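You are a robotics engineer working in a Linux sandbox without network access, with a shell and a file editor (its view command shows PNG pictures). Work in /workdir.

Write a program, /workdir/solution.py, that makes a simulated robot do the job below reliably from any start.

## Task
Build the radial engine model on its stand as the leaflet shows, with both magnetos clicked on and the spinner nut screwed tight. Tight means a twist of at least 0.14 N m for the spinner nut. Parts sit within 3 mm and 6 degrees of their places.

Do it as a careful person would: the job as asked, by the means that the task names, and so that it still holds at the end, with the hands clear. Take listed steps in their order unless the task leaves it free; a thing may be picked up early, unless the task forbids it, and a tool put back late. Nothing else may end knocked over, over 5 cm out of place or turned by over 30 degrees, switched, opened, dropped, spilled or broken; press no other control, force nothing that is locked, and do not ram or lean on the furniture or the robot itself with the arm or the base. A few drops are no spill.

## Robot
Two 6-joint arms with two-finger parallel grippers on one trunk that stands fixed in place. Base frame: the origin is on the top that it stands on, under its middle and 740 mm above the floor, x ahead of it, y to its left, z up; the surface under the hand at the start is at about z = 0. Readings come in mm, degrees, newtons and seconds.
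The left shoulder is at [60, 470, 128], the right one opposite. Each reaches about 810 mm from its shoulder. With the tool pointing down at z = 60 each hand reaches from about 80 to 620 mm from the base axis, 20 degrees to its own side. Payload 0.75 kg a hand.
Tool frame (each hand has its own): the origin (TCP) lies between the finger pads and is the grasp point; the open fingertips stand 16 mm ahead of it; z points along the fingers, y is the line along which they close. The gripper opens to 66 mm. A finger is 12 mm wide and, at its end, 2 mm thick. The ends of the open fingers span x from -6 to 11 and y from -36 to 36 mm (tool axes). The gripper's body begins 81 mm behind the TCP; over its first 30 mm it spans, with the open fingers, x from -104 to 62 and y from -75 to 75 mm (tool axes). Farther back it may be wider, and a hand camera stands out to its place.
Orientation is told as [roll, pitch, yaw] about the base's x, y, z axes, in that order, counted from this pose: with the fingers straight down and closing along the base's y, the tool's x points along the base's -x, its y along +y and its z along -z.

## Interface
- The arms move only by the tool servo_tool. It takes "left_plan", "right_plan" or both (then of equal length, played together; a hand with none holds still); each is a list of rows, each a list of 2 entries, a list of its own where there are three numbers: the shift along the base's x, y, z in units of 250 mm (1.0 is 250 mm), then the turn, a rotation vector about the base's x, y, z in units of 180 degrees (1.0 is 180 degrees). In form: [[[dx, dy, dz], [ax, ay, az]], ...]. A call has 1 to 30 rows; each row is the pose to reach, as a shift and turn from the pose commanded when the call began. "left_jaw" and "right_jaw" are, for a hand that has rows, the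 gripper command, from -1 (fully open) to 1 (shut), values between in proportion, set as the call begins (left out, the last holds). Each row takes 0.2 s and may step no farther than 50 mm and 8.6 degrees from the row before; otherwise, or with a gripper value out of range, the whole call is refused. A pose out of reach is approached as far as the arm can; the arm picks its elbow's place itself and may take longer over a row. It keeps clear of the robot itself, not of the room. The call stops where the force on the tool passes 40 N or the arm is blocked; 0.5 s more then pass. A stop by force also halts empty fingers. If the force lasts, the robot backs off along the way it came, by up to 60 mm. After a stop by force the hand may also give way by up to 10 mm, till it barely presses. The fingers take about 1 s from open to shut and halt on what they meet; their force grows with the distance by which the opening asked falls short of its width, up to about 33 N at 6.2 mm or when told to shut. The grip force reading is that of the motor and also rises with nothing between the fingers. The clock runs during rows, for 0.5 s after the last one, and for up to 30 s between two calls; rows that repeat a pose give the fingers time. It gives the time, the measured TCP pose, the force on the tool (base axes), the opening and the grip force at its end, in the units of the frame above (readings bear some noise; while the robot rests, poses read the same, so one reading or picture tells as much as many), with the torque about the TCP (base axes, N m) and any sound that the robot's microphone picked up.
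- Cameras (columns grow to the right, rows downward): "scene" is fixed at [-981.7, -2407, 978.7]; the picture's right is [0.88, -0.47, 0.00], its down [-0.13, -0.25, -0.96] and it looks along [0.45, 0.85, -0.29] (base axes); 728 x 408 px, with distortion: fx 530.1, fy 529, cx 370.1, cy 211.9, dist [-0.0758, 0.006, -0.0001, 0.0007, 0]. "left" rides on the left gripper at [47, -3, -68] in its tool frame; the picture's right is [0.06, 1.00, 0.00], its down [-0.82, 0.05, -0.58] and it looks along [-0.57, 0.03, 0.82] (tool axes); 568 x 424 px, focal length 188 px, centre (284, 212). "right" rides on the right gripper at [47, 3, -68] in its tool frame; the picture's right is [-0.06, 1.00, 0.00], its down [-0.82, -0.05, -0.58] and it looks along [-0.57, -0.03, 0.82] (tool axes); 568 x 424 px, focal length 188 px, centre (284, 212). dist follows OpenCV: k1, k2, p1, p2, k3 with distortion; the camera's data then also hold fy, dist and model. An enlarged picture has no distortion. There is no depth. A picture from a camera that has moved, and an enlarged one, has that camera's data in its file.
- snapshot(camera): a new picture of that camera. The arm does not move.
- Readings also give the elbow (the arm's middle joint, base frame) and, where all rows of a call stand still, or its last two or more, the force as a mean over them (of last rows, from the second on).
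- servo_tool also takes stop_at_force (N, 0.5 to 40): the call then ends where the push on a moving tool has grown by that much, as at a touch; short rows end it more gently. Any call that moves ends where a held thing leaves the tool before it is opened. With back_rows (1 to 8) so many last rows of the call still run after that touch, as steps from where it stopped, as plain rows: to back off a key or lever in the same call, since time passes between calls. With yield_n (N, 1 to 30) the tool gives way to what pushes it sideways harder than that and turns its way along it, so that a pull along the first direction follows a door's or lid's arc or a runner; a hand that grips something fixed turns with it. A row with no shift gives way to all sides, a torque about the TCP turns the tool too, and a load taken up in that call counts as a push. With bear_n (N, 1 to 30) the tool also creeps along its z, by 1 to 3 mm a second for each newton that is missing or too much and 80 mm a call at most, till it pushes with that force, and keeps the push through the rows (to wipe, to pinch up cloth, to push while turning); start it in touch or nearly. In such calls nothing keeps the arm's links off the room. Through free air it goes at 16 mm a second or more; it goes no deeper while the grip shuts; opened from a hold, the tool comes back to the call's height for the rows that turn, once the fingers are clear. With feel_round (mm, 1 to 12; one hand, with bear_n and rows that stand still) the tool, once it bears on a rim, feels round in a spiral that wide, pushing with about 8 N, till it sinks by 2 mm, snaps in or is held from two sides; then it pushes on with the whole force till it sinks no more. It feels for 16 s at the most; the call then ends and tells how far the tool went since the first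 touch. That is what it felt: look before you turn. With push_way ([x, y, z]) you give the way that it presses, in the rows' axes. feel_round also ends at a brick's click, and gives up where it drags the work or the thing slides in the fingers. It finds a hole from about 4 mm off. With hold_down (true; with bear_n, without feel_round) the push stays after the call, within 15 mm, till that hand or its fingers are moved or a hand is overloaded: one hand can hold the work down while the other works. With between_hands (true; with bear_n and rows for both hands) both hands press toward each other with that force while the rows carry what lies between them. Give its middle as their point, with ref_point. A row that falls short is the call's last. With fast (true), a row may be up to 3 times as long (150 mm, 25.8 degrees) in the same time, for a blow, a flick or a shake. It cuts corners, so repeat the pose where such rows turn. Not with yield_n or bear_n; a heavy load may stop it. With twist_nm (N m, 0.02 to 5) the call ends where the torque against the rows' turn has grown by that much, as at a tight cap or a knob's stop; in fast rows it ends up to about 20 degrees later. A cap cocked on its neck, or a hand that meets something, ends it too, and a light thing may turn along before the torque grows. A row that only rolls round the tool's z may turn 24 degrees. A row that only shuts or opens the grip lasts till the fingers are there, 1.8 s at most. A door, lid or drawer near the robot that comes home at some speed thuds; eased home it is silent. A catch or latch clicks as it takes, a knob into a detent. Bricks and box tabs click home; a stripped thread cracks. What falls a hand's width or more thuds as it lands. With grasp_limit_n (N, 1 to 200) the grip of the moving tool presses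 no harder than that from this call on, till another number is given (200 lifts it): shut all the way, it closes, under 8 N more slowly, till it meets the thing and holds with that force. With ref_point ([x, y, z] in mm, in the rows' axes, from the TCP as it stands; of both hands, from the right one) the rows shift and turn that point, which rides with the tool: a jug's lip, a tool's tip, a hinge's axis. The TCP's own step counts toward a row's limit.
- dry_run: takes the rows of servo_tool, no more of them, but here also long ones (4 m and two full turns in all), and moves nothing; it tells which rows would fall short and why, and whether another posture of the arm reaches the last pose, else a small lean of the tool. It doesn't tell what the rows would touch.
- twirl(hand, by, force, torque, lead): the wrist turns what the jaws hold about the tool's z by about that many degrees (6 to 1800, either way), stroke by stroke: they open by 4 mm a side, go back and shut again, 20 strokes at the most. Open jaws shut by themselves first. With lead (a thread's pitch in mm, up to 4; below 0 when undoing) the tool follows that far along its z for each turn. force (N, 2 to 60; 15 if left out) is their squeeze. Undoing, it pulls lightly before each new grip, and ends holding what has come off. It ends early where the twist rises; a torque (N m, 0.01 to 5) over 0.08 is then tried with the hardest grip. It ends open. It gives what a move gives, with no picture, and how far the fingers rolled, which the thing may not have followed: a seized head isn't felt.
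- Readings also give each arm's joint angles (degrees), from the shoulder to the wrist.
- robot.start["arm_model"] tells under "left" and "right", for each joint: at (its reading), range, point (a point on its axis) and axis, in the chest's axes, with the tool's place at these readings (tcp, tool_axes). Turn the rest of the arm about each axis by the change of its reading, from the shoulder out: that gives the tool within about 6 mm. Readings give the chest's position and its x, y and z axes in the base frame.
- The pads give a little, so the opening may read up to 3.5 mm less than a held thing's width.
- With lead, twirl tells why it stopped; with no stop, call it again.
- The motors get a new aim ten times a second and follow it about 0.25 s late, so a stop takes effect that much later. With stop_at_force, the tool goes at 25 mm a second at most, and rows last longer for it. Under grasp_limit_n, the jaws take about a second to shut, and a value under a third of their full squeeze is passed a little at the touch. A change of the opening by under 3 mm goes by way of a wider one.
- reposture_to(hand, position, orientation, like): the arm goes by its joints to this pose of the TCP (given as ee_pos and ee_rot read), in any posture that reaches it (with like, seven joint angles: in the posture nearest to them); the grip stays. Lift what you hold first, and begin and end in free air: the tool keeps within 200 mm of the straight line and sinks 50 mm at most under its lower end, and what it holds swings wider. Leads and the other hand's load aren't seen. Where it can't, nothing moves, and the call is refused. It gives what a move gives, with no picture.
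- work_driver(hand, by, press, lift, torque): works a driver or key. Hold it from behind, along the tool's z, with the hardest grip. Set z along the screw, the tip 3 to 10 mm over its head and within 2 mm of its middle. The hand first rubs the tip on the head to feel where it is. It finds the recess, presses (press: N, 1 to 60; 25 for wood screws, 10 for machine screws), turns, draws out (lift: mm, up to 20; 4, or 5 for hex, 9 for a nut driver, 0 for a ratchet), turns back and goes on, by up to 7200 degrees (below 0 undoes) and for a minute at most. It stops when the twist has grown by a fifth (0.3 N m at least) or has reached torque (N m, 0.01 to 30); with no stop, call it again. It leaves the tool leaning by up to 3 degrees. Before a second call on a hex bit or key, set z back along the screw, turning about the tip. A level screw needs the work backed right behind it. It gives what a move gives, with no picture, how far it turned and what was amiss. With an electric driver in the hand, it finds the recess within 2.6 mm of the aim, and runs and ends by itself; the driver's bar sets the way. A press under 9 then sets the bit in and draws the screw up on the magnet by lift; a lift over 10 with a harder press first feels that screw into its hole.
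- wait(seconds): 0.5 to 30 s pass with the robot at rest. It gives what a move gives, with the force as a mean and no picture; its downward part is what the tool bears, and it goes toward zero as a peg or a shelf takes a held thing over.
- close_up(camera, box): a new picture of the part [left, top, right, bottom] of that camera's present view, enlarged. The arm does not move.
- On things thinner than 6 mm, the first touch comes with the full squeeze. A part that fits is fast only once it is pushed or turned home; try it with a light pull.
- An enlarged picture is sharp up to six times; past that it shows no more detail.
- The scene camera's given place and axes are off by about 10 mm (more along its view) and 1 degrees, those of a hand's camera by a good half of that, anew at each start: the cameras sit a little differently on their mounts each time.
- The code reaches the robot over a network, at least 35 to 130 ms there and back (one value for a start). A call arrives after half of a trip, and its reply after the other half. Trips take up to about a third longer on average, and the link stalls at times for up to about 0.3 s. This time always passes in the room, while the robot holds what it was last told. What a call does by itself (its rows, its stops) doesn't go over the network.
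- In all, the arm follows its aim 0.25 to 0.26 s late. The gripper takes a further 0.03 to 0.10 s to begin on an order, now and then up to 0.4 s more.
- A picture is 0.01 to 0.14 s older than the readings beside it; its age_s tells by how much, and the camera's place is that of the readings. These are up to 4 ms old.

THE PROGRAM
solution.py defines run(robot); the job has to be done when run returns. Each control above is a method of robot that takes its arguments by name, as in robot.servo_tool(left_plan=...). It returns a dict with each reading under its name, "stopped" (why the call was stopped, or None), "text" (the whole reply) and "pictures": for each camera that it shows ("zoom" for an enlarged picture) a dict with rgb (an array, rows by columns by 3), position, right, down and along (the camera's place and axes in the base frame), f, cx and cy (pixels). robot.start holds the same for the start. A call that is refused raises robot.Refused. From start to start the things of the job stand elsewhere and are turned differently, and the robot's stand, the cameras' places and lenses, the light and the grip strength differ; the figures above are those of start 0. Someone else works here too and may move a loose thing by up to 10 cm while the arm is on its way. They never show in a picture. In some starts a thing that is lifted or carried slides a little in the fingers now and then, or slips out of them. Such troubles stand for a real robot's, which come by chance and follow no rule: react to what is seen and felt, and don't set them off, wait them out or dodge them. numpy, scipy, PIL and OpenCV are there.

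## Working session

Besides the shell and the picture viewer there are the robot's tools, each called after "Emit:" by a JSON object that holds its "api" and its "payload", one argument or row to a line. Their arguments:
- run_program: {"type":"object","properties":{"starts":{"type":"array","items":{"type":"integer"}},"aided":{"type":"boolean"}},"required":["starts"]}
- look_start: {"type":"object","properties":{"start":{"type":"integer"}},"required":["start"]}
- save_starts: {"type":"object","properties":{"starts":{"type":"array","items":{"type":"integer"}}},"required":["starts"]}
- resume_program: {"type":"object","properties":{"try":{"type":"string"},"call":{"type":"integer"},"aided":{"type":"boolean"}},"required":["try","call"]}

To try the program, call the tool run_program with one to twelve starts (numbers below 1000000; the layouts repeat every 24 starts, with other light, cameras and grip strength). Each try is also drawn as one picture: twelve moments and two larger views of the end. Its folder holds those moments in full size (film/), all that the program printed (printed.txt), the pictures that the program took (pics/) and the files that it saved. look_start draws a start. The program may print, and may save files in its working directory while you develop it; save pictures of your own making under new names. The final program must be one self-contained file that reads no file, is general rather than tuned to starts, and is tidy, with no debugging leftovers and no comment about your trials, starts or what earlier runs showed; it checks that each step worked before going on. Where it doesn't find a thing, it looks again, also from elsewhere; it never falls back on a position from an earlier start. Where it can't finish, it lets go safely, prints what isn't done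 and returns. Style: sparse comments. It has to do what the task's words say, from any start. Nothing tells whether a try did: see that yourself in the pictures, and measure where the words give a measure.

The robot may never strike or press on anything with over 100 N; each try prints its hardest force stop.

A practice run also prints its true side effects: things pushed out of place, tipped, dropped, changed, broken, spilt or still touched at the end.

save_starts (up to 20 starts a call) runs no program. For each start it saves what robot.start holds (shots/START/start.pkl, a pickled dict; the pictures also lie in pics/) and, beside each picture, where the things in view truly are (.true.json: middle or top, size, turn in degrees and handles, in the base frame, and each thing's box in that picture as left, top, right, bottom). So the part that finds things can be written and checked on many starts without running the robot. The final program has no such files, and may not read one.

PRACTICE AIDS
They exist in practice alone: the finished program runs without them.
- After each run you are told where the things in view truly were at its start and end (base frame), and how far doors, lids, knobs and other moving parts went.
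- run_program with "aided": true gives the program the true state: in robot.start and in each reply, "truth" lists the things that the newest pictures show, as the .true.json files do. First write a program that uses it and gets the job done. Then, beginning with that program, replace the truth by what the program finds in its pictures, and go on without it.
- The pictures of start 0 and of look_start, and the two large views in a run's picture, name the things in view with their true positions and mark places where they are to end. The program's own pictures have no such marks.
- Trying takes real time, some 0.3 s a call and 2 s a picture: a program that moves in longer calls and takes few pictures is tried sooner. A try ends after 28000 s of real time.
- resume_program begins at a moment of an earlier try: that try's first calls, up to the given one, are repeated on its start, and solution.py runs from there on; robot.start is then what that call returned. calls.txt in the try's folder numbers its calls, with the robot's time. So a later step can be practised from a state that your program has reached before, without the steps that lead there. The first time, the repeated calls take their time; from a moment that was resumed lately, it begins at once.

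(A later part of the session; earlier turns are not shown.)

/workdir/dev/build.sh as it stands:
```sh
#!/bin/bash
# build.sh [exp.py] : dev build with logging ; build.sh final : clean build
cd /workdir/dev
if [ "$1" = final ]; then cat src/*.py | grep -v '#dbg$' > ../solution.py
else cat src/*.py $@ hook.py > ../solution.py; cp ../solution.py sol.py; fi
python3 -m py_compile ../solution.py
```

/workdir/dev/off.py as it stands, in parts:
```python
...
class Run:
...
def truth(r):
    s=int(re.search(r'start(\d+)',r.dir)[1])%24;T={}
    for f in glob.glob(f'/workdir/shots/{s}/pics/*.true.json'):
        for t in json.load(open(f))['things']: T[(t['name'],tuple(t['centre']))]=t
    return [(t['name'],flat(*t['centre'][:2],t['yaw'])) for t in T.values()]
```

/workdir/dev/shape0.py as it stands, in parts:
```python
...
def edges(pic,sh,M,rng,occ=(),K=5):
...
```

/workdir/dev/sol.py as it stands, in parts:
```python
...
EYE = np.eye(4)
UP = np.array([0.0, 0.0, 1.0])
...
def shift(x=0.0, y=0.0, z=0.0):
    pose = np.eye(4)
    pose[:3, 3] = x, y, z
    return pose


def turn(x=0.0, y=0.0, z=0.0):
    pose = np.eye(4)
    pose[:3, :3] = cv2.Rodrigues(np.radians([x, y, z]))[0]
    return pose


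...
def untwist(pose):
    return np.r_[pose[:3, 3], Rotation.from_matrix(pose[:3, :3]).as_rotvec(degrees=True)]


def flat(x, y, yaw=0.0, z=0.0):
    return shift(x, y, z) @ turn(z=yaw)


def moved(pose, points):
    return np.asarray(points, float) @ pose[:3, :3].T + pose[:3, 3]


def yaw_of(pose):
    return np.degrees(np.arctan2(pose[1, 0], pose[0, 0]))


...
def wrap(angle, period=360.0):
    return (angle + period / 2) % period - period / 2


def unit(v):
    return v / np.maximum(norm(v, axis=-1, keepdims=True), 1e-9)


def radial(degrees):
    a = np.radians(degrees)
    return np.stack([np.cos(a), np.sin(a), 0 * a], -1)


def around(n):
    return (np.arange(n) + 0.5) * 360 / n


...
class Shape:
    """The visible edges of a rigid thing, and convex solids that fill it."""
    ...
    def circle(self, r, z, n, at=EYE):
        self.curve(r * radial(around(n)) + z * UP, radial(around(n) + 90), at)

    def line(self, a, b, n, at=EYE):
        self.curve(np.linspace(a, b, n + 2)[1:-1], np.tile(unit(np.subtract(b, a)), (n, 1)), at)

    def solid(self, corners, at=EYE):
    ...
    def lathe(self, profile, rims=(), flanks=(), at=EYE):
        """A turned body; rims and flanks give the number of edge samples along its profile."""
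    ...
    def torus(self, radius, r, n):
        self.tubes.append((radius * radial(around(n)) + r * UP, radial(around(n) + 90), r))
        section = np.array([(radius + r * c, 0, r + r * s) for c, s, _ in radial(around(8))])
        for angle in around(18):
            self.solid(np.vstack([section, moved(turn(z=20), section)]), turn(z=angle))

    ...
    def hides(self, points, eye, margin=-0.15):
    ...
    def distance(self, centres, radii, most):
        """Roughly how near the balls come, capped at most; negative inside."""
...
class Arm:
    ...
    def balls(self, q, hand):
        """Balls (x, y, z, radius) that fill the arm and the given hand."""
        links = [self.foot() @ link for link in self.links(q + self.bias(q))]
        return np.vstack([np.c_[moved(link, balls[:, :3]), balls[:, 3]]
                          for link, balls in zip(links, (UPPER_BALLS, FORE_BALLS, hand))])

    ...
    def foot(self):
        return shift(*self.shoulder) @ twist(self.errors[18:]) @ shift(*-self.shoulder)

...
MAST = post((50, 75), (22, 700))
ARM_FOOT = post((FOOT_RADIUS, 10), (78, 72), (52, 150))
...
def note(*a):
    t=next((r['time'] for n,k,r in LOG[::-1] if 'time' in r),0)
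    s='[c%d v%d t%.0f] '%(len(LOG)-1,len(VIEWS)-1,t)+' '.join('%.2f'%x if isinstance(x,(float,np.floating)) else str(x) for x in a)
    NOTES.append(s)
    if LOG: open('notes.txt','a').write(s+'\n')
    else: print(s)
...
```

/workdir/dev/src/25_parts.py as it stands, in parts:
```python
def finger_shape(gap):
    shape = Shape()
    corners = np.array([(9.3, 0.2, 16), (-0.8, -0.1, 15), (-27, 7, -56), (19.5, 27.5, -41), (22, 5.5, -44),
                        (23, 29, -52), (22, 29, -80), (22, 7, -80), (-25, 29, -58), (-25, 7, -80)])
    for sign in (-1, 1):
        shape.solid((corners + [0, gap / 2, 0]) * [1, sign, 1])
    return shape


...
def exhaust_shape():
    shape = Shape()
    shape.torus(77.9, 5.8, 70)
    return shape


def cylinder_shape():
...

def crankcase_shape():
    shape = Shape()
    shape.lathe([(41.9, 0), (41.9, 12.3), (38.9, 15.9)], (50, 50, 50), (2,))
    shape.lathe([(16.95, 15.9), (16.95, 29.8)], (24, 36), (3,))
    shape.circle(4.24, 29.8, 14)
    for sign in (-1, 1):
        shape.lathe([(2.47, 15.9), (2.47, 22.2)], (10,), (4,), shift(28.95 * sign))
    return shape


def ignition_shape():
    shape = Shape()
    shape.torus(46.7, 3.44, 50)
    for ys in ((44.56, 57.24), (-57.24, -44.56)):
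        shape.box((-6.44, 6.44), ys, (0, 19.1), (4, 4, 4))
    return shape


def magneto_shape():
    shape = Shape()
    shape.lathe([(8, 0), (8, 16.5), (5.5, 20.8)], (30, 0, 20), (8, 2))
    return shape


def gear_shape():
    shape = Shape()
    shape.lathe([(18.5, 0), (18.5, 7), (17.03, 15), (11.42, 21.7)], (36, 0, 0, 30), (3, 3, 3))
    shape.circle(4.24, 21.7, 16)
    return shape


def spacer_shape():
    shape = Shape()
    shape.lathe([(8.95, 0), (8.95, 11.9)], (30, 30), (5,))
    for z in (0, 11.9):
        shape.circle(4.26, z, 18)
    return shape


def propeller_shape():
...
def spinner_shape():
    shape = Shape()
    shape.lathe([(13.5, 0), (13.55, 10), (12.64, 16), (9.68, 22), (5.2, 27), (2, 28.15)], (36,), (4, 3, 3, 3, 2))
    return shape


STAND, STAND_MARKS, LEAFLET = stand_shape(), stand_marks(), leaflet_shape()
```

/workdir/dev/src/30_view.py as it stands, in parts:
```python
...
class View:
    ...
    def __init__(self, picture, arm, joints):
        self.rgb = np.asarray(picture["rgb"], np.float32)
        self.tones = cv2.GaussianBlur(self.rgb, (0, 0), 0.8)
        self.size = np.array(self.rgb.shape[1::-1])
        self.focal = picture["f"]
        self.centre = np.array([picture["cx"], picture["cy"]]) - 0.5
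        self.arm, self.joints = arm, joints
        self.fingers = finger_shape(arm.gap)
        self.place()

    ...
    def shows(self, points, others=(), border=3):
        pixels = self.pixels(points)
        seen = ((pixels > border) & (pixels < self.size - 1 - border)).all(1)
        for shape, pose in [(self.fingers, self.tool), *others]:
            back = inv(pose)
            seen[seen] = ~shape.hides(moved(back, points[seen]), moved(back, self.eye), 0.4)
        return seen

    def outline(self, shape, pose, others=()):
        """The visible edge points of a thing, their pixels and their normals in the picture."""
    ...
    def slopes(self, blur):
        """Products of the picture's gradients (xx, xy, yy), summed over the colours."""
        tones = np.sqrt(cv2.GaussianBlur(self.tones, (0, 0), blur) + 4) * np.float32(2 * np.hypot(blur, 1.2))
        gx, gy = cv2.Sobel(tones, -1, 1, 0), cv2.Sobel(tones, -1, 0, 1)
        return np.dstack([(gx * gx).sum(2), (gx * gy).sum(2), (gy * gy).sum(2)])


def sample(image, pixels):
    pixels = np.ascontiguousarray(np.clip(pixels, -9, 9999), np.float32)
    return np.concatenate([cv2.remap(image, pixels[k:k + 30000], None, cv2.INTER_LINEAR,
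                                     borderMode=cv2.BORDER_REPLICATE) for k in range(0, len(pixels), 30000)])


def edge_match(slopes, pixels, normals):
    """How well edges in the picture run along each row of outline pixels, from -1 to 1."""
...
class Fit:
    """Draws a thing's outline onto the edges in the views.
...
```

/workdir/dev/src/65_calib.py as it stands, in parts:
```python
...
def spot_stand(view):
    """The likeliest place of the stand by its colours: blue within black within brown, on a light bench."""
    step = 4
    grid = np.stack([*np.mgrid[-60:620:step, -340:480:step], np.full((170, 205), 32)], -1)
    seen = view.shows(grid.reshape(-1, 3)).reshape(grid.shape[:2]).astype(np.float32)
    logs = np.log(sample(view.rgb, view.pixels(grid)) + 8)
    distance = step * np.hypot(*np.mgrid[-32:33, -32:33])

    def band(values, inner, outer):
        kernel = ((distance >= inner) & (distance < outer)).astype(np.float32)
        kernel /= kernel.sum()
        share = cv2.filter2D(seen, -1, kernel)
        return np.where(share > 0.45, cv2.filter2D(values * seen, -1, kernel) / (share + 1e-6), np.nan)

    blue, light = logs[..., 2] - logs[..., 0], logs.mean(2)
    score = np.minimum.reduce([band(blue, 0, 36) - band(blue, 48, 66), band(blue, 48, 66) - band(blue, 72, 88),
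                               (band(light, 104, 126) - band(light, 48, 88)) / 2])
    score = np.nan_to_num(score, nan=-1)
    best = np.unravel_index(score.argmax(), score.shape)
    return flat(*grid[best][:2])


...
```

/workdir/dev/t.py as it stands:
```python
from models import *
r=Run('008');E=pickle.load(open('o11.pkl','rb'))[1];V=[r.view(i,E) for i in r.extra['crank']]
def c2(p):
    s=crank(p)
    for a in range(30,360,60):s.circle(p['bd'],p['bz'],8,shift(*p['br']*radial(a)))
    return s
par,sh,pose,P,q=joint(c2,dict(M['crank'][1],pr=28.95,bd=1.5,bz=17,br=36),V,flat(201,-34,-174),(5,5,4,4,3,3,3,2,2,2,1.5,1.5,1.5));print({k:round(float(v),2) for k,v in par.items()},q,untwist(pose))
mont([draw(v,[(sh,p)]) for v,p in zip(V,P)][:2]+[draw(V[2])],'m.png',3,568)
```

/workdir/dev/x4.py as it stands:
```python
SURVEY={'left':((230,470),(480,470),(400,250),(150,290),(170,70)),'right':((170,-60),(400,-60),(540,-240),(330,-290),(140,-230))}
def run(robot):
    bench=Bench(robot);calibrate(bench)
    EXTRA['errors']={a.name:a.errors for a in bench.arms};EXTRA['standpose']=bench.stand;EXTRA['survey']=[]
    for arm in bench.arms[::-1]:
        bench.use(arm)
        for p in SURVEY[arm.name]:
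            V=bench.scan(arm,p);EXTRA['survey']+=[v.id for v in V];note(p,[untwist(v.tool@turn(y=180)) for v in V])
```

View /workdir/dev/m.png

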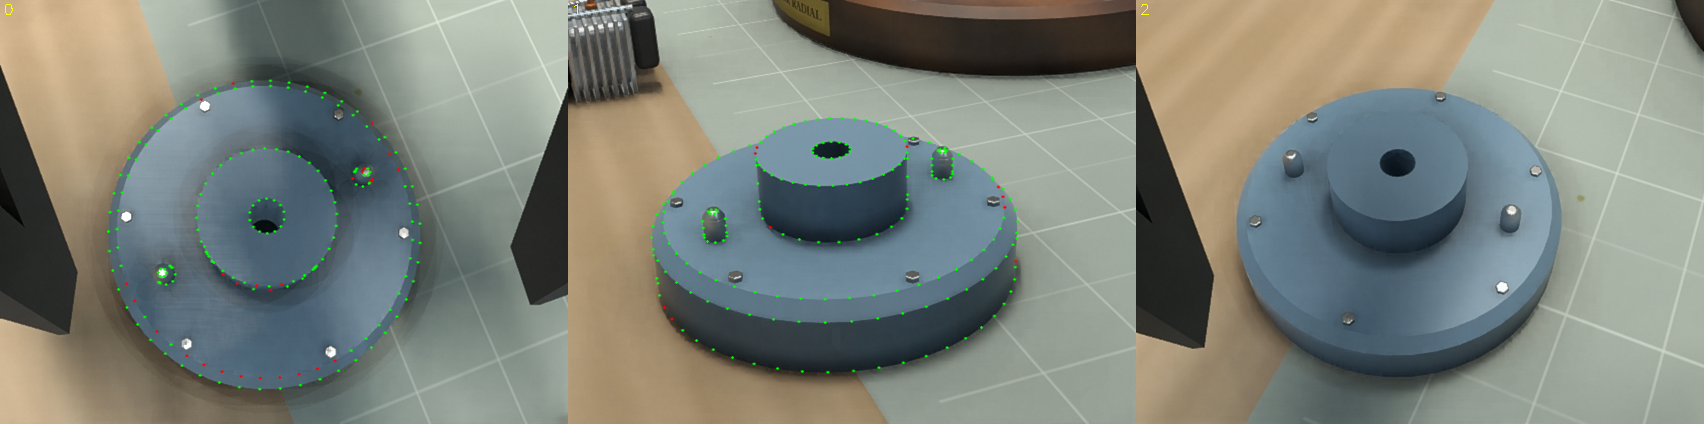

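```bash
cd /workdir/dev; sed -i "s/bz=17,br=36),V,flat(201,-34,-174),(5,5,4,4,3,3,3,2,2,2,1.5,1.5,1.5))/bz=16.7,br=36),V,flat(201,-34,-174),(3,3,3,2,2,2,1.5,1.5,1.5),fixed=('bz',))/" t.py; python3 t.py
python3 - <<'E'
p='src/25_parts.py';s=open(p).read()
s=s.replace('''def crankcase_shape():
    shape = Shape()
''','''def crankcase_marks():
    shape = Shape()
    for sign in (-1, 1):
        shape.lathe([(2.47, 15.9), (2.47, 21), (1, 22.3)], (12,), (5,), shift(28.95 * sign))
    for angle in around(6):
        shape.circle(1.4, 16.7, 7, shift(*36 * radial(angle)))
    return shape


def crankcase_shape():
    shape = crankcase_marks()
''').replace('''    for sign in (-1, 1):
        shape.lathe([(2.47, 15.9), (2.47, 22.2)], (10,), (4,), shift(28.95 * sign))
''','')
s=s.replace('''def ignition_shape():
    shape = Shape()
    shape.torus(46.7, 3.44, 50)
''','''def ignition_marks():
    shape = Shape()
''').replace('''def magneto_shape''','''def ignition_shape():
    shape = ignition_marks()
    shape.torus(46.7, 3.44, 50)
    return shape


def magneto_shape''')
open(p,'w').write(s)
p='src/30_view.py';s=open(p).read()
s=s.replace('''        tones = np.sqrt(cv2.GaussianBlur(self.tones, (0, 0), blur) + 4) * np.float32(2 * np.hypot(blur, 1.2))
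        gx, gy = cv2.Sobel(tones, -1, 1, 0), cv2.Sobel(tones, -1, 0, 1)
        return np.dstack([(gx * gx).sum(2), (gx * gy).sum(2), (gy * gy).sum(2)])
''','''        if blur not in self.known_slopes:
            tones = np.sqrt(cv2.GaussianBlur(self.tones, (0, 0), blur) + 4) * np.float32(2 * np.hypot(blur, 1.2))
            gx, gy = cv2.Sobel(tones, -1, 1, 0), cv2.Sobel(tones, -1, 0, 1)
            self.known_slopes[blur] = np.dstack([(gx * gx).sum(2), (gx * gy).sum(2), (gy * gy).sum(2)])
        return self.known_slopes[blur]

    def match(self, shape, pose, others=()):
        """How well a thing's outline lies on edges, and on how many points."""
        _, pixels, normals = self.outline(shape, pose, others)
        return (edge_match(self.slopes(0.8), pixels[None], normals)[0] if len(pixels) else 0.0), len(pixels)

    def painted(self, colour, points):
        """How well the picture shows this colour at the points, from 0 to 1."""
        pixels = self.pixels(points)[:, None]
        red, green, blue = np.log(sample(self.tones, pixels)[:, 0] + 8).T
        ground = np.log(sample(self.ground, pixels / 8)[:, 0] + 8.0)
        hues = np.c_[red - blue, (red + blue) / 2 - green, (red + green + blue) / 3 - ground]
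        low, high = np.transpose(colour)
        return np.exp(-0.5 * (((hues - np.clip(hues, low, high)) / [0.06, 0.02, 0.12]) ** 2).sum(1))
''').replace('''        self.focal = picture["f"]
''','''        self.ground = cv2.medianBlur(self.tones[::8, ::8].mean(2).astype(np.uint8), 17)
        self.known_slopes = {}
        self.focal = picture["f"]
''').replace('''        self.rgb = np.asarray(picture["rgb"], np.float32)
        self.tones = cv2.GaussianBlur(self.rgb, (0, 0), 0.8)
        self.size = np.array(self.rgb.shape[1::-1])
''','''        self.rgb = picture["rgb"]  #dbg
        self.tones = cv2.GaussianBlur(np.asarray(picture["rgb"], np.float32), (0, 0), 0.8)
        self.size = np.array(self.tones.shape[1::-1])
''')
open(p,'w').write(s)
p='src/65_calib.py';s=open(p).read()
s=s.replace("sample(view.rgb,","sample(view.tones,")
open(p,'w').write(s)
E
cat > src/27_kinds.py <<'E'

# Colours, as ranges of log(red / blue), of the tint from green to purple, and of the log brightness over the ground.
BLACK = (-0.12, 0.25), (-0.04, 0.05), (-9, -0.4)
GREY = (-0.12, 0.2), (-0.02, 0.04), (-0.45, 9)
BLUE = (-0.45, -0.16), (-0.07, 0.02), (-0.4, 9)
BRASS = (0.6, 1.6), (-0.5, -0.2), (-9, 9)
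COPPER = (0.58, 1.4), (-0.17, 0.02), (-9, 9)
BROWN = (0.35, 0.8), (0.03, 0.13), (-9, 0)
RED = (0.8, 2.0), (0.28, 0.8), (-9, 9)


class Kind:
    """A kind of part.

    period is the turn after which it looks the same (0 if it is round), spots are points on it with their
    colours, and marks are the edges that tell how a nearly round part is turned.
    """

    def __init__(self, name, shape, seats, spots, period=0, marks=None):
        self.name, self.shape, self.seats, self.spots = name, shape, seats, spots
        self.period, self.marks = period, marks
        self.height = shape.corners[:, 2].max()
        cells = np.unique(shape.corners // 6, axis=0, return_index=True)[1]
        points = np.vstack([shape.corners[cells], shape.points[::5], [solid[1] for solid in shape.solids]])
        self.balls = np.c_[points, np.ones(len(points))]


def dots(colour, r, z, n):
    return [(colour, point) for point in r * radial(around(n)) + z * UP]


EXHAUST = Kind("exhaust ring", exhaust_shape(), [shift(z=21.8)], dots(BROWN, 78, 6, 8))
CYLINDER = Kind("cylinder", cylinder_shape(), [turn(z=90 + 40 * k) @ shift(59.2, 0, 33.7) for k in range(9)],
                [(BLACK, (-9, 0, 14)), (BLACK, (-1, 0, 14)), (GREY, (-22, 0, 14)), (GREY, (-33, 0, 14)),
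                 (GREY, (18, 7, 18)), (GREY, (18, -7, 18))], 360)
CRANKCASE = Kind("front crankcase", crankcase_shape(), [shift(z=51)],
                 dots(BLUE, 32, 14, 6) + dots(BLUE, 10, 28, 2), 180, crankcase_marks())
IGNITION = Kind("ignition ring", ignition_shape(), [shift(z=57.8)], dots(COPPER, 46.7, 3.5, 8), 180, ignition_marks())
MAGNETO = Kind("magneto", magneto_shape(), [shift(x, 0, 67) for x in (29, -29)], dots(RED, 4, 11, 4))
GEAR = Kind("gear housing", gear_shape(), [shift(z=81)], dots(GREY, 8, 21.7, 3) + dots(GREY, 13, 11, 4))
SPACER = Kind("brass spacer", spacer_shape(), [shift(z=103)], dots(BRASS, 5.5, 8, 4))
PROPELLER = Kind("propeller", propeller_shape(), [shift(z=115)],
                 [(COPPER, (x, 0, 7)) for x in (-30, 30, -52, 52, -74, 74)], 180)
SPINNER = Kind("spinner nut", spinner_shape(), [shift(z=129)], dots(GREY, 6, 16, 4))
KINDS = EXHAUST, CYLINDER, CRANKCASE, IGNITION, MAGNETO, GEAR, SPACER, PROPELLER, SPINNER


class Thing:
    """A part with its pose, and its seat on the stand once it is mounted."""

    def __init__(self, kind, pose):
        self.kind, self.pose, self.seat = kind, pose, None
E
cat > src/35_find.py <<'E'


# ---------------------------------------------------------------- finding

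LYING = (8, 8, 1, 0.2, 0.2, 8)
SETTLED = (1.2, 1.2, 0.7, 0.2, 0.2, 1)
TABLE = np.mgrid[20:700:2.5, -480:700:2.5, 0:1].reshape(3, -1).T


def open_places(view, scenery):
    """The points of the table that a view shows steeply enough."""
    places = TABLE[unit(view.eye - TABLE)[:, 2] > 0.58]
    return places[view.shows(places + 12 * UP, scenery, 12)]


def guesses(view, kind, places):
    """Poses at which colours and edges in one view suggest this kind of part, with their scores."""
    found = []
    for yaw in np.arange(0, kind.period, 330 / kind.shape.size) if kind.period and not kind.marks else (0,):
        left, misses = places, np.zeros(len(places))
        for k, (colour, spot) in enumerate(kind.spots):
            if len(left):
                misses += 1 - view.painted(colour, left + moved(turn(z=yaw), spot))
                keep = misses < 0.8 + 0.28 * (k + 1)
                left, misses = left[keep], misses[keep]
        cells = left // 70 @ [100, 1, 0]
        for cell in np.unique(cells):
            here = left[cells == cell]
            points, _, normals = view.outline(kind.shape, flat(*here.mean(0)[:2], yaw))
            if len(points) > 20:
                every = len(points) // 70 + 1
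                pixels = view.pixels(here[:, None] + moved(turn(z=yaw), points[::every]))
                scores = edge_match(view.slopes(1.6), pixels, normals[::every])
                scores *= 1 - misses[cells == cell] / len(kind.spots)
                found.append((scores.max(), flat(*here[scores.argmax(), :2], yaw)))
    return found


def best_turn(views, marks, body, pose, yaws, others=()):
    """The pose, turned about its axis so that its marks lie best on edges."""
    poses, scores = [pose @ turn(z=yaw) for yaw in yaws], np.zeros(len(yaws))
    for view, (k, turned) in itertools.product(views, enumerate(poses)):
        points, pixels, normals = view.outline(marks, turned, others)
        shown = ~body.hides(points, moved(inv(turned), view.eye))
        if shown.any():
            scores[k] += shown.sum() * edge_match(view.slopes(0.8), pixels[None, shown], normals[shown])[0]
    return poses[scores.argmax()]


def evidence(view, kind, pose, others):
    """How clearly a view shows the part at this pose, and how much of it is in sight."""
    match, count = view.match(kind.shape, pose, others)
    spots = moved(pose, [spot for _, spot in kind.spots])
    seen = view.shows(spots, others)
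    paint = [view.painted((*colour[:2], (-9, 9)), spot[None])[0] for (colour, _), spot in zip(kind.spots, spots)]
    return match * np.sqrt((paint @ seen + 0.5) / (seen.sum() + 0.5)), count


def overlap(kind, pose, shape, other):
    return shape.distance(moved(inv(other) @ pose, kind.balls[:, :3]), kind.balls[:, 3], 0) < -3.5


def find(kind, views, scenery, number):
    """The likeliest poses of parts of one kind on the table, best first, each with its evidence."""
    found = sorted((guess for view in views for guess in guesses(view, kind, open_places(view, scenery))),
                   key=lambda guess: -guess[0])
    tried, judged = [], []
    for _, pose in found:
        if len(tried) > 6 + 3 * number:
            break
        if any(norm(pose[:2, 3] - p[:2, 3]) < 9 and abs(wrap(yaw_of(pose) - yaw_of(p))) < 25 for p in tried):
            continue
        tried.append(pose)
        middle = moved(pose, kind.shape.middle)
        near = [view for view in views if view.shows(moved(pose, kind.balls[:, :3]), scenery).mean() > 0.6]
        near = sorted(near, key=lambda view: norm(view.eye - middle))[:3]
        if near:
            pose = Fit(near, kind.shape, pose, LYING, (3, 2, 1.5), scenery).pose
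            if kind.marks:
                pose = best_turn(near, kind.marks, kind.shape, pose, range(0, 180, 3), scenery)
            scores, counts = np.transpose([evidence(view, kind, Fit([view], kind.shape, pose, SETTLED, (1.5, 1),
                                                                    scenery).pose, scenery) for view in near])
            weights = counts / norm([view.eye - middle for view in near], axis=1) ** 3 + 1e-12
            judged.append((np.average(scores, weights=weights), flat(*pose[:2, 3], yaw_of(pose))))
    kept = []
    for score, pose in sorted(judged, key=lambda guess: -guess[0]):
        if not any(overlap(kind, pose, *other) for other in scenery + [(kind.shape, p) for _, p in kept]):
            kept.append((score, pose))
    return kept


def find_leaflet(views):
    places = np.mgrid[430:660:4, -160:360:4, 0:1].reshape(3, -1).T
    scores = np.zeros(len(places))
    for view, band in itertools.product(views, range(-2, 5)):
        here = places[:, 1] // 80 == band
        points, _, normals = view.outline(LEAFLET, shift(*places[here].mean(0)))
        if len(points):
            scores[here] += len(points) * edge_match(view.slopes(1.6), view.pixels(places[here, None] + points), normals)
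    fit = Fit(views, LEAFLET, shift(*places[scores.argmax()]), LYING, (8, 5, 3, 2))
    note("leaflet", untwist(fit.pose), fit.quality)  #dbg
    return flat(*fit.pose[:2, 3], yaw_of(fit.pose))


def find_wall(views, nearest):
    """Where the table ends on the left: the first long edge beyond the arm's foot."""
    edge = Shape()
    edge.line((180, 0, 0), (660, 0, 0), 40)
    ys = np.arange(nearest - 10, nearest + 250, 2)
    matches, counts = np.moveaxis([[view.match(edge, shift(y=y)) for view in views] for y in ys], 2, 0)
    scores = (matches * counts).sum(1) / (counts.sum(1) + 10)
    note("wall", scores.max(), ys[scores > 0.6 * scores.max()])  #dbg
    return ys[np.argmax(scores > 0.6 * scores.max())]
E
./build.sh x4.py; cat > d1.py <<'E'
from off import *
import time
for d in sorted(glob.glob('/workdir/runs/'+sys.argv[1])):
    if 'start23' in d:continue
    r=Run(d);T=truth(r);V=[r.view(i) for i in r.extra['survey']];t=time.time()
    lf=find_leaflet(V);w=find_wall([v for v in V if v.arm.name=='left'],575);print(d[-8:],'wall-leaf',round(w-lf[1,3]),round(time.time()-t,1))
    sc=[(MAST,EYE),(STAND,r.extra['standpose']),(LEAFLET,lf),(ARM_FOOT,shift(60,470)),(ARM_FOOT,shift(60,-470))]
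    for k in(EXHAUST,CYLINDER,CRANKCASE,IGNITION,PROPELLER,MAGNETO,SPACER,GEAR,SPINNER):
        t=time.time();n=len(k.seats);F=find(k,V,sc,n);o=''
        for s,p in F[:n+2]:
            m=[q for nm,q in T if k.name in nm and norm(q[:2,3]-p[:2,3])<14]
            o+=' %.2f'%s+('(%d)'%wrap(yaw_of(p)-yaw_of(m[0]),k.period or 1) if m else '[%d,%d]'%tuple(p[:2,3]))
        print('   ',k.name[:9].ljust(9),'%.0fs'%(time.time()-t),o);sc+=[(k.shape,p) for s,p in F[:n]]
E
python3 d1.py '011_start17'
```

```text
{'r': 41.94, 'z': 12.14, 'r2': 38.94, 'z2': 15.73, 'rb': 16.96, 'h': 29.62, 'hr': 4.24, 'pd': 2.46, 'pz': 21.0, 'pd2': 1.11, 'pz2': 22.53, 'pr': 28.96, 'bd': 1.34, 'bz': 16.7, 'br': 36.46} [0.72, 0.78, 0.72, 0.78, 0.72] [ 195.59  -34.67    0.     -0.     -0.   -173.69]
[c-1 v-1 t0] leaflet [544.21 132.69   0.91   0.15  -0.04   0.63] 0.86
[c-1 v-1 t0] wall 0.70 [693 695 697 699]
_start17 wall-leaf 560 1.1
    exhaust r 1s  0.83(0)
    cylinder  8s  0.56(1) 0.54(0) 0.52(0) 0.51[152,219] 0.48(0) 0.47(0) 0.47(0) 0.45(0) 0.43(0) 0.24[410,-364] 0.17[478,-367]
    front cra 4s  0.62(1) 0.08[248,-143] 0.07[421,-359]
    ignition  1s  0.31(89)
    propeller 5s  0.70(0)
    magneto   1s  0.80[192,-251] 0.68(0)
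    brass spa 1s  0.69(0) 0.13[235,-382] 0.10(0)
    gear hous 1s  0.68(0) 0.17[495,-293] 0.14[489,-430]
    spinner n 1s  0.36[152,431] 0.30[491,-282] 0.29[479,503]
```

```bash
cd /workdir/dev; sed -i 's/shape.circle(1.4, 16.7, 7, shift(\*36 \* radial(angle)))/shape.circle(1.35, 16.8, 7, shift(*36.45 * radial(angle)))/' src/25_parts.py; ./build.sh x4.py; (python3 d1.py '01[01]_start?' > o1.txt &  python3 d1.py '011_start??' > o2.txt; wait); cat o1.txt o2.txt | grep -v '^\[c' | sort -s -k1,1 | cut -c1-120 | awk '{$1=$1};1'
```

```text
brass spa 1s 0.71(0) 0.08[470,-91] 0.06[482,-372]
brass spa 2s 0.78(0) 0.09[252,-328] 0.07[225,-329]
brass spa 1s 0.69(0) 0.13[486,158] 0.06[477,-13]
brass spa 1s 0.71(0) 0.09[249,-331] 0.06[221,-331]
brass spa 2s 0.74(0) 0.09[483,48] 0.08[499,221]
brass spa 2s 0.67(0) 0.15[472,-328] 0.10[465,156]
brass spa 1s 0.74(0) 0.12[501,172] 0.06[488,-6]
brass spa 2s 0.69(0) 0.13[235,-382] 0.10(0)
brass spa 1s 0.80(0) 0.13[485,32] 0.08[484,210]
brass spa 1s 0.77(0) 0.13[501,240] 0.07[500,70]
cylinder 11s 0.58(0) 0.57(0) 0.55(0) 0.55(0) 0.54(0) 0.52(1) 0.52(0) 0.52(0) 0.49(0) 0.16[404,-465] 0.07[444,52]
cylinder 13s 0.58(0) 0.57(0) 0.55(0) 0.55[179,411] 0.54(0) 0.54(0) 0.51(0) 0.49(0) 0.48(0) 0.27[232,-335] 0.20[397
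cylinder 11s 0.54(0) 0.54(0) 0.51(0) 0.50(-1) 0.50(0) 0.48(0) 0.46(0) 0.44(0) 0.42(0) 0.21[392,-434] 0.13[406,-434
cylinder 11s 0.57(0) 0.56(0) 0.55(0) 0.54(0) 0.54(0) 0.53(0) 0.52(0) 0.52(0) 0.50(0) 0.26[405,-317] 0.20[232,-337]
cylinder 18s 0.57(0) 0.53(0) 0.53(0) 0.52(0) 0.51(0) 0.49(1) 0.49(0) 0.48(0) 0.44(1) 0.15[275,226] 0.14[402,258]
cylinder 14s 0.56(0) 0.55(0) 0.55(0) 0.54(0) 0.53(0) 0.53(0) 0.52(0) 0.52(0) 0.47(0) 0.23[392,-430] 0.15[243,234]
cylinder 12s 0.56(0) 0.53(0) 0.53(0) 0.53(0) 0.52(0) 0.51(0) 0.50(0) 0.47(0) 0.47(0) 0.23[406,-432] 0.11[460,-363]
cylinder 10s 0.56(1) 0.54(0) 0.52(0) 0.51[152,219] 0.48(0) 0.47(0) 0.47(0) 0.45(0) 0.43(0) 0.24[410,-364] 0.17[478
cylinder 13s 0.57(0) 0.57(0) 0.57(0) 0.57(0) 0.56(0) 0.51(0) 0.51(0) 0.49(0) 0.46(0) 0.06[222,-204] 0.05[512,-90]
cylinder 16s 0.58(0) 0.57(0) 0.55(0) 0.55(0) 0.52(0) 0.51(0) 0.50(0) 0.50(0) 0.49(0) 0.15[518,80] 0.09[395,-417]
exhaust r 1s 0.90(0)
exhaust r 1s 0.92(0)
exhaust r 1s 0.86(0)
exhaust r 1s 0.87(0)
exhaust r 1s 0.86(0)
exhaust r 2s 0.92(0) 0.10[300,561] 0.09[652,568]
exhaust r 1s 0.81(0)
exhaust r 1s 0.83(0)
exhaust r 1s 0.91(0)
exhaust r 1s 0.92(0)
front cra 4s 0.67(0) 0.08[497,-401] 0.07[419,-450]
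front cra 5s 0.61(0) 0.05[418,-312] 0.05[254,-383]
front cra 4s 0.58(0) 0.08[491,-473] 0.06[322,-425]
front cra 5s 0.62(0) 0.07[251,-377] 0.06[416,-318]
front cra 4s 0.56(1) 0.08[483,-354] 0.08[334,-475]
front cra 4s 0.58(1) 0.08[488,-359] 0.06[329,-451]
front cra 4s 0.57(0) 0.08[261,-372] 0.06[422,-435]
front cra 6s 0.64(1) 0.08[248,-143] 0.06[421,-359]
front cra 5s 0.58(0) 0.07[496,-471] 0.05[319,-370]
front cra 6s 0.64(0) 0.29[216,-207] 0.06[375,-135]
gear hous 2s 0.77[167,212] 0.11[480,-385] 0.11[397,395]
gear hous 2s 0.73(0) 0.12[481,-239] 0.09[238,-302]
gear hous 2s 0.80(0) 0.17[474,-340] 0.07[476,-377]
gear hous 2s 0.80(0) 0.17[479,-244] 0.10[236,-304]
gear hous 2s 0.73(0) 0.18[319,288] 0.11[484,-334]
gear hous 2s 0.70(0) 0.18[474,-338] 0.04[444,51]
gear hous 2s 0.47(0) 0.16[482,-338] 0.09[411,-406]
gear hous 2s 0.68(0) 0.17[495,-293] 0.14[489,-430]
gear hous 2s 0.76(0) 0.18[477,-336] 0.14[255,432]
gear hous 2s 0.77[148,316] 0.22[480,-338] 0.13[555,461]
ignition 4s 0.73(0) 0.07[692,489] 0.07[694,356]
ignition 5s 0.74(0) 0.13[689,539] 0.12[694,484]
ignition 1s 0.55(-2)
ignition 2s 0.53(0)
ignition 1s 0.56(1)
ignition 4s 0.61(-1) 0.10[694,435] 0.08[677,564]
ignition 5s 0.36(9) 0.15[692,438] 0.12[687,587]
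ignition 2s 0.31(89)
ignition 2s 0.37(0)
ignition 1s 0.64(0)
magneto 1s 0.85(0) 0.78[553,-237] 0.00[533,-241]
magneto 1s 0.75[469,-188] 0.71(0)
magneto 1s 0.67[288,-61] 0.54[463,-244] -0.01[285,-77]
magneto 1s 0.68[501,-190] 0.63[465,-189]
magneto 1s 0.74[493,-57] 0.57[485,-268]
magneto 1s 0.78[464,-295] 0.78[96,-99]
magneto 1s 0.80[280,-198] 0.78[453,-279] 0.00[272,-179]
magneto 1s 0.80[192,-251] 0.68(0)
magneto 1s 0.75[119,-115] 0.74[397,-251]
magneto 1s 0.73(0) 0.70[540,-157]
propeller 7s 0.64(0) 0.03[637,263] 0.01[663,420]
propeller 7s 0.73(0) 0.15[475,560] 0.14[651,494]
propeller 6s 0.67(0) 0.04[480,-52] 0.02[666,424]
propeller 6s 0.72(0)
propeller 6s 0.68(0)
propeller 8s 0.65(0) 0.14[651,419] 0.12[706,511]
propeller 15s 0.68(0) 0.14[647,466] 0.10[177,431]
propeller 6s 0.70(0)
propeller 5s 0.65(0)
propeller 4s 0.67(0)
spinner n 3s 0.44[397,396] 0.24[485,-383] 0.23[142,512]
spinner n 2s 0.64[475,561] 0.33[147,509] 0.16[482,-281]
spinner n 2s 0.52[156,370] 0.38[473,-335] 0.25[144,428]
spinner n 2s 0.59[280,435] 0.27[149,508] 0.23[148,431]
spinner n 3s 0.54[315,290] 0.38[484,-329] 0.17[278,-302]
spinner n 3s 0.47[208,492] 0.36[473,-333] 0.16[357,298]
spinner n 2s 0.41[372,304] 0.36[482,-332] 0.20[150,429]
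spinner n 2s 0.36[152,431] 0.30[491,-282] 0.29[479,503]
spinner n 2s 0.66[255,433] 0.38[477,-332] 0.12[407,-406]
spinner n 2s 0.46[147,509] 0.45[554,460] 0.30[479,-332]
0_start4 wall-leaf 560 1.1
1_start0 wall-leaf 561 1.3
1_start2 wall-leaf 562 1.1
1_start8 wall-leaf 540 1.2
1_start9 wall-leaf 560 1.0
_start10 wall-leaf 560 1.1
_start11 wall-leaf 560 1.0
_start17 wall-leaf 560 1.0
_start19 wall-leaf 561 1.1
_start20 wall-leaf 563 1.1
```

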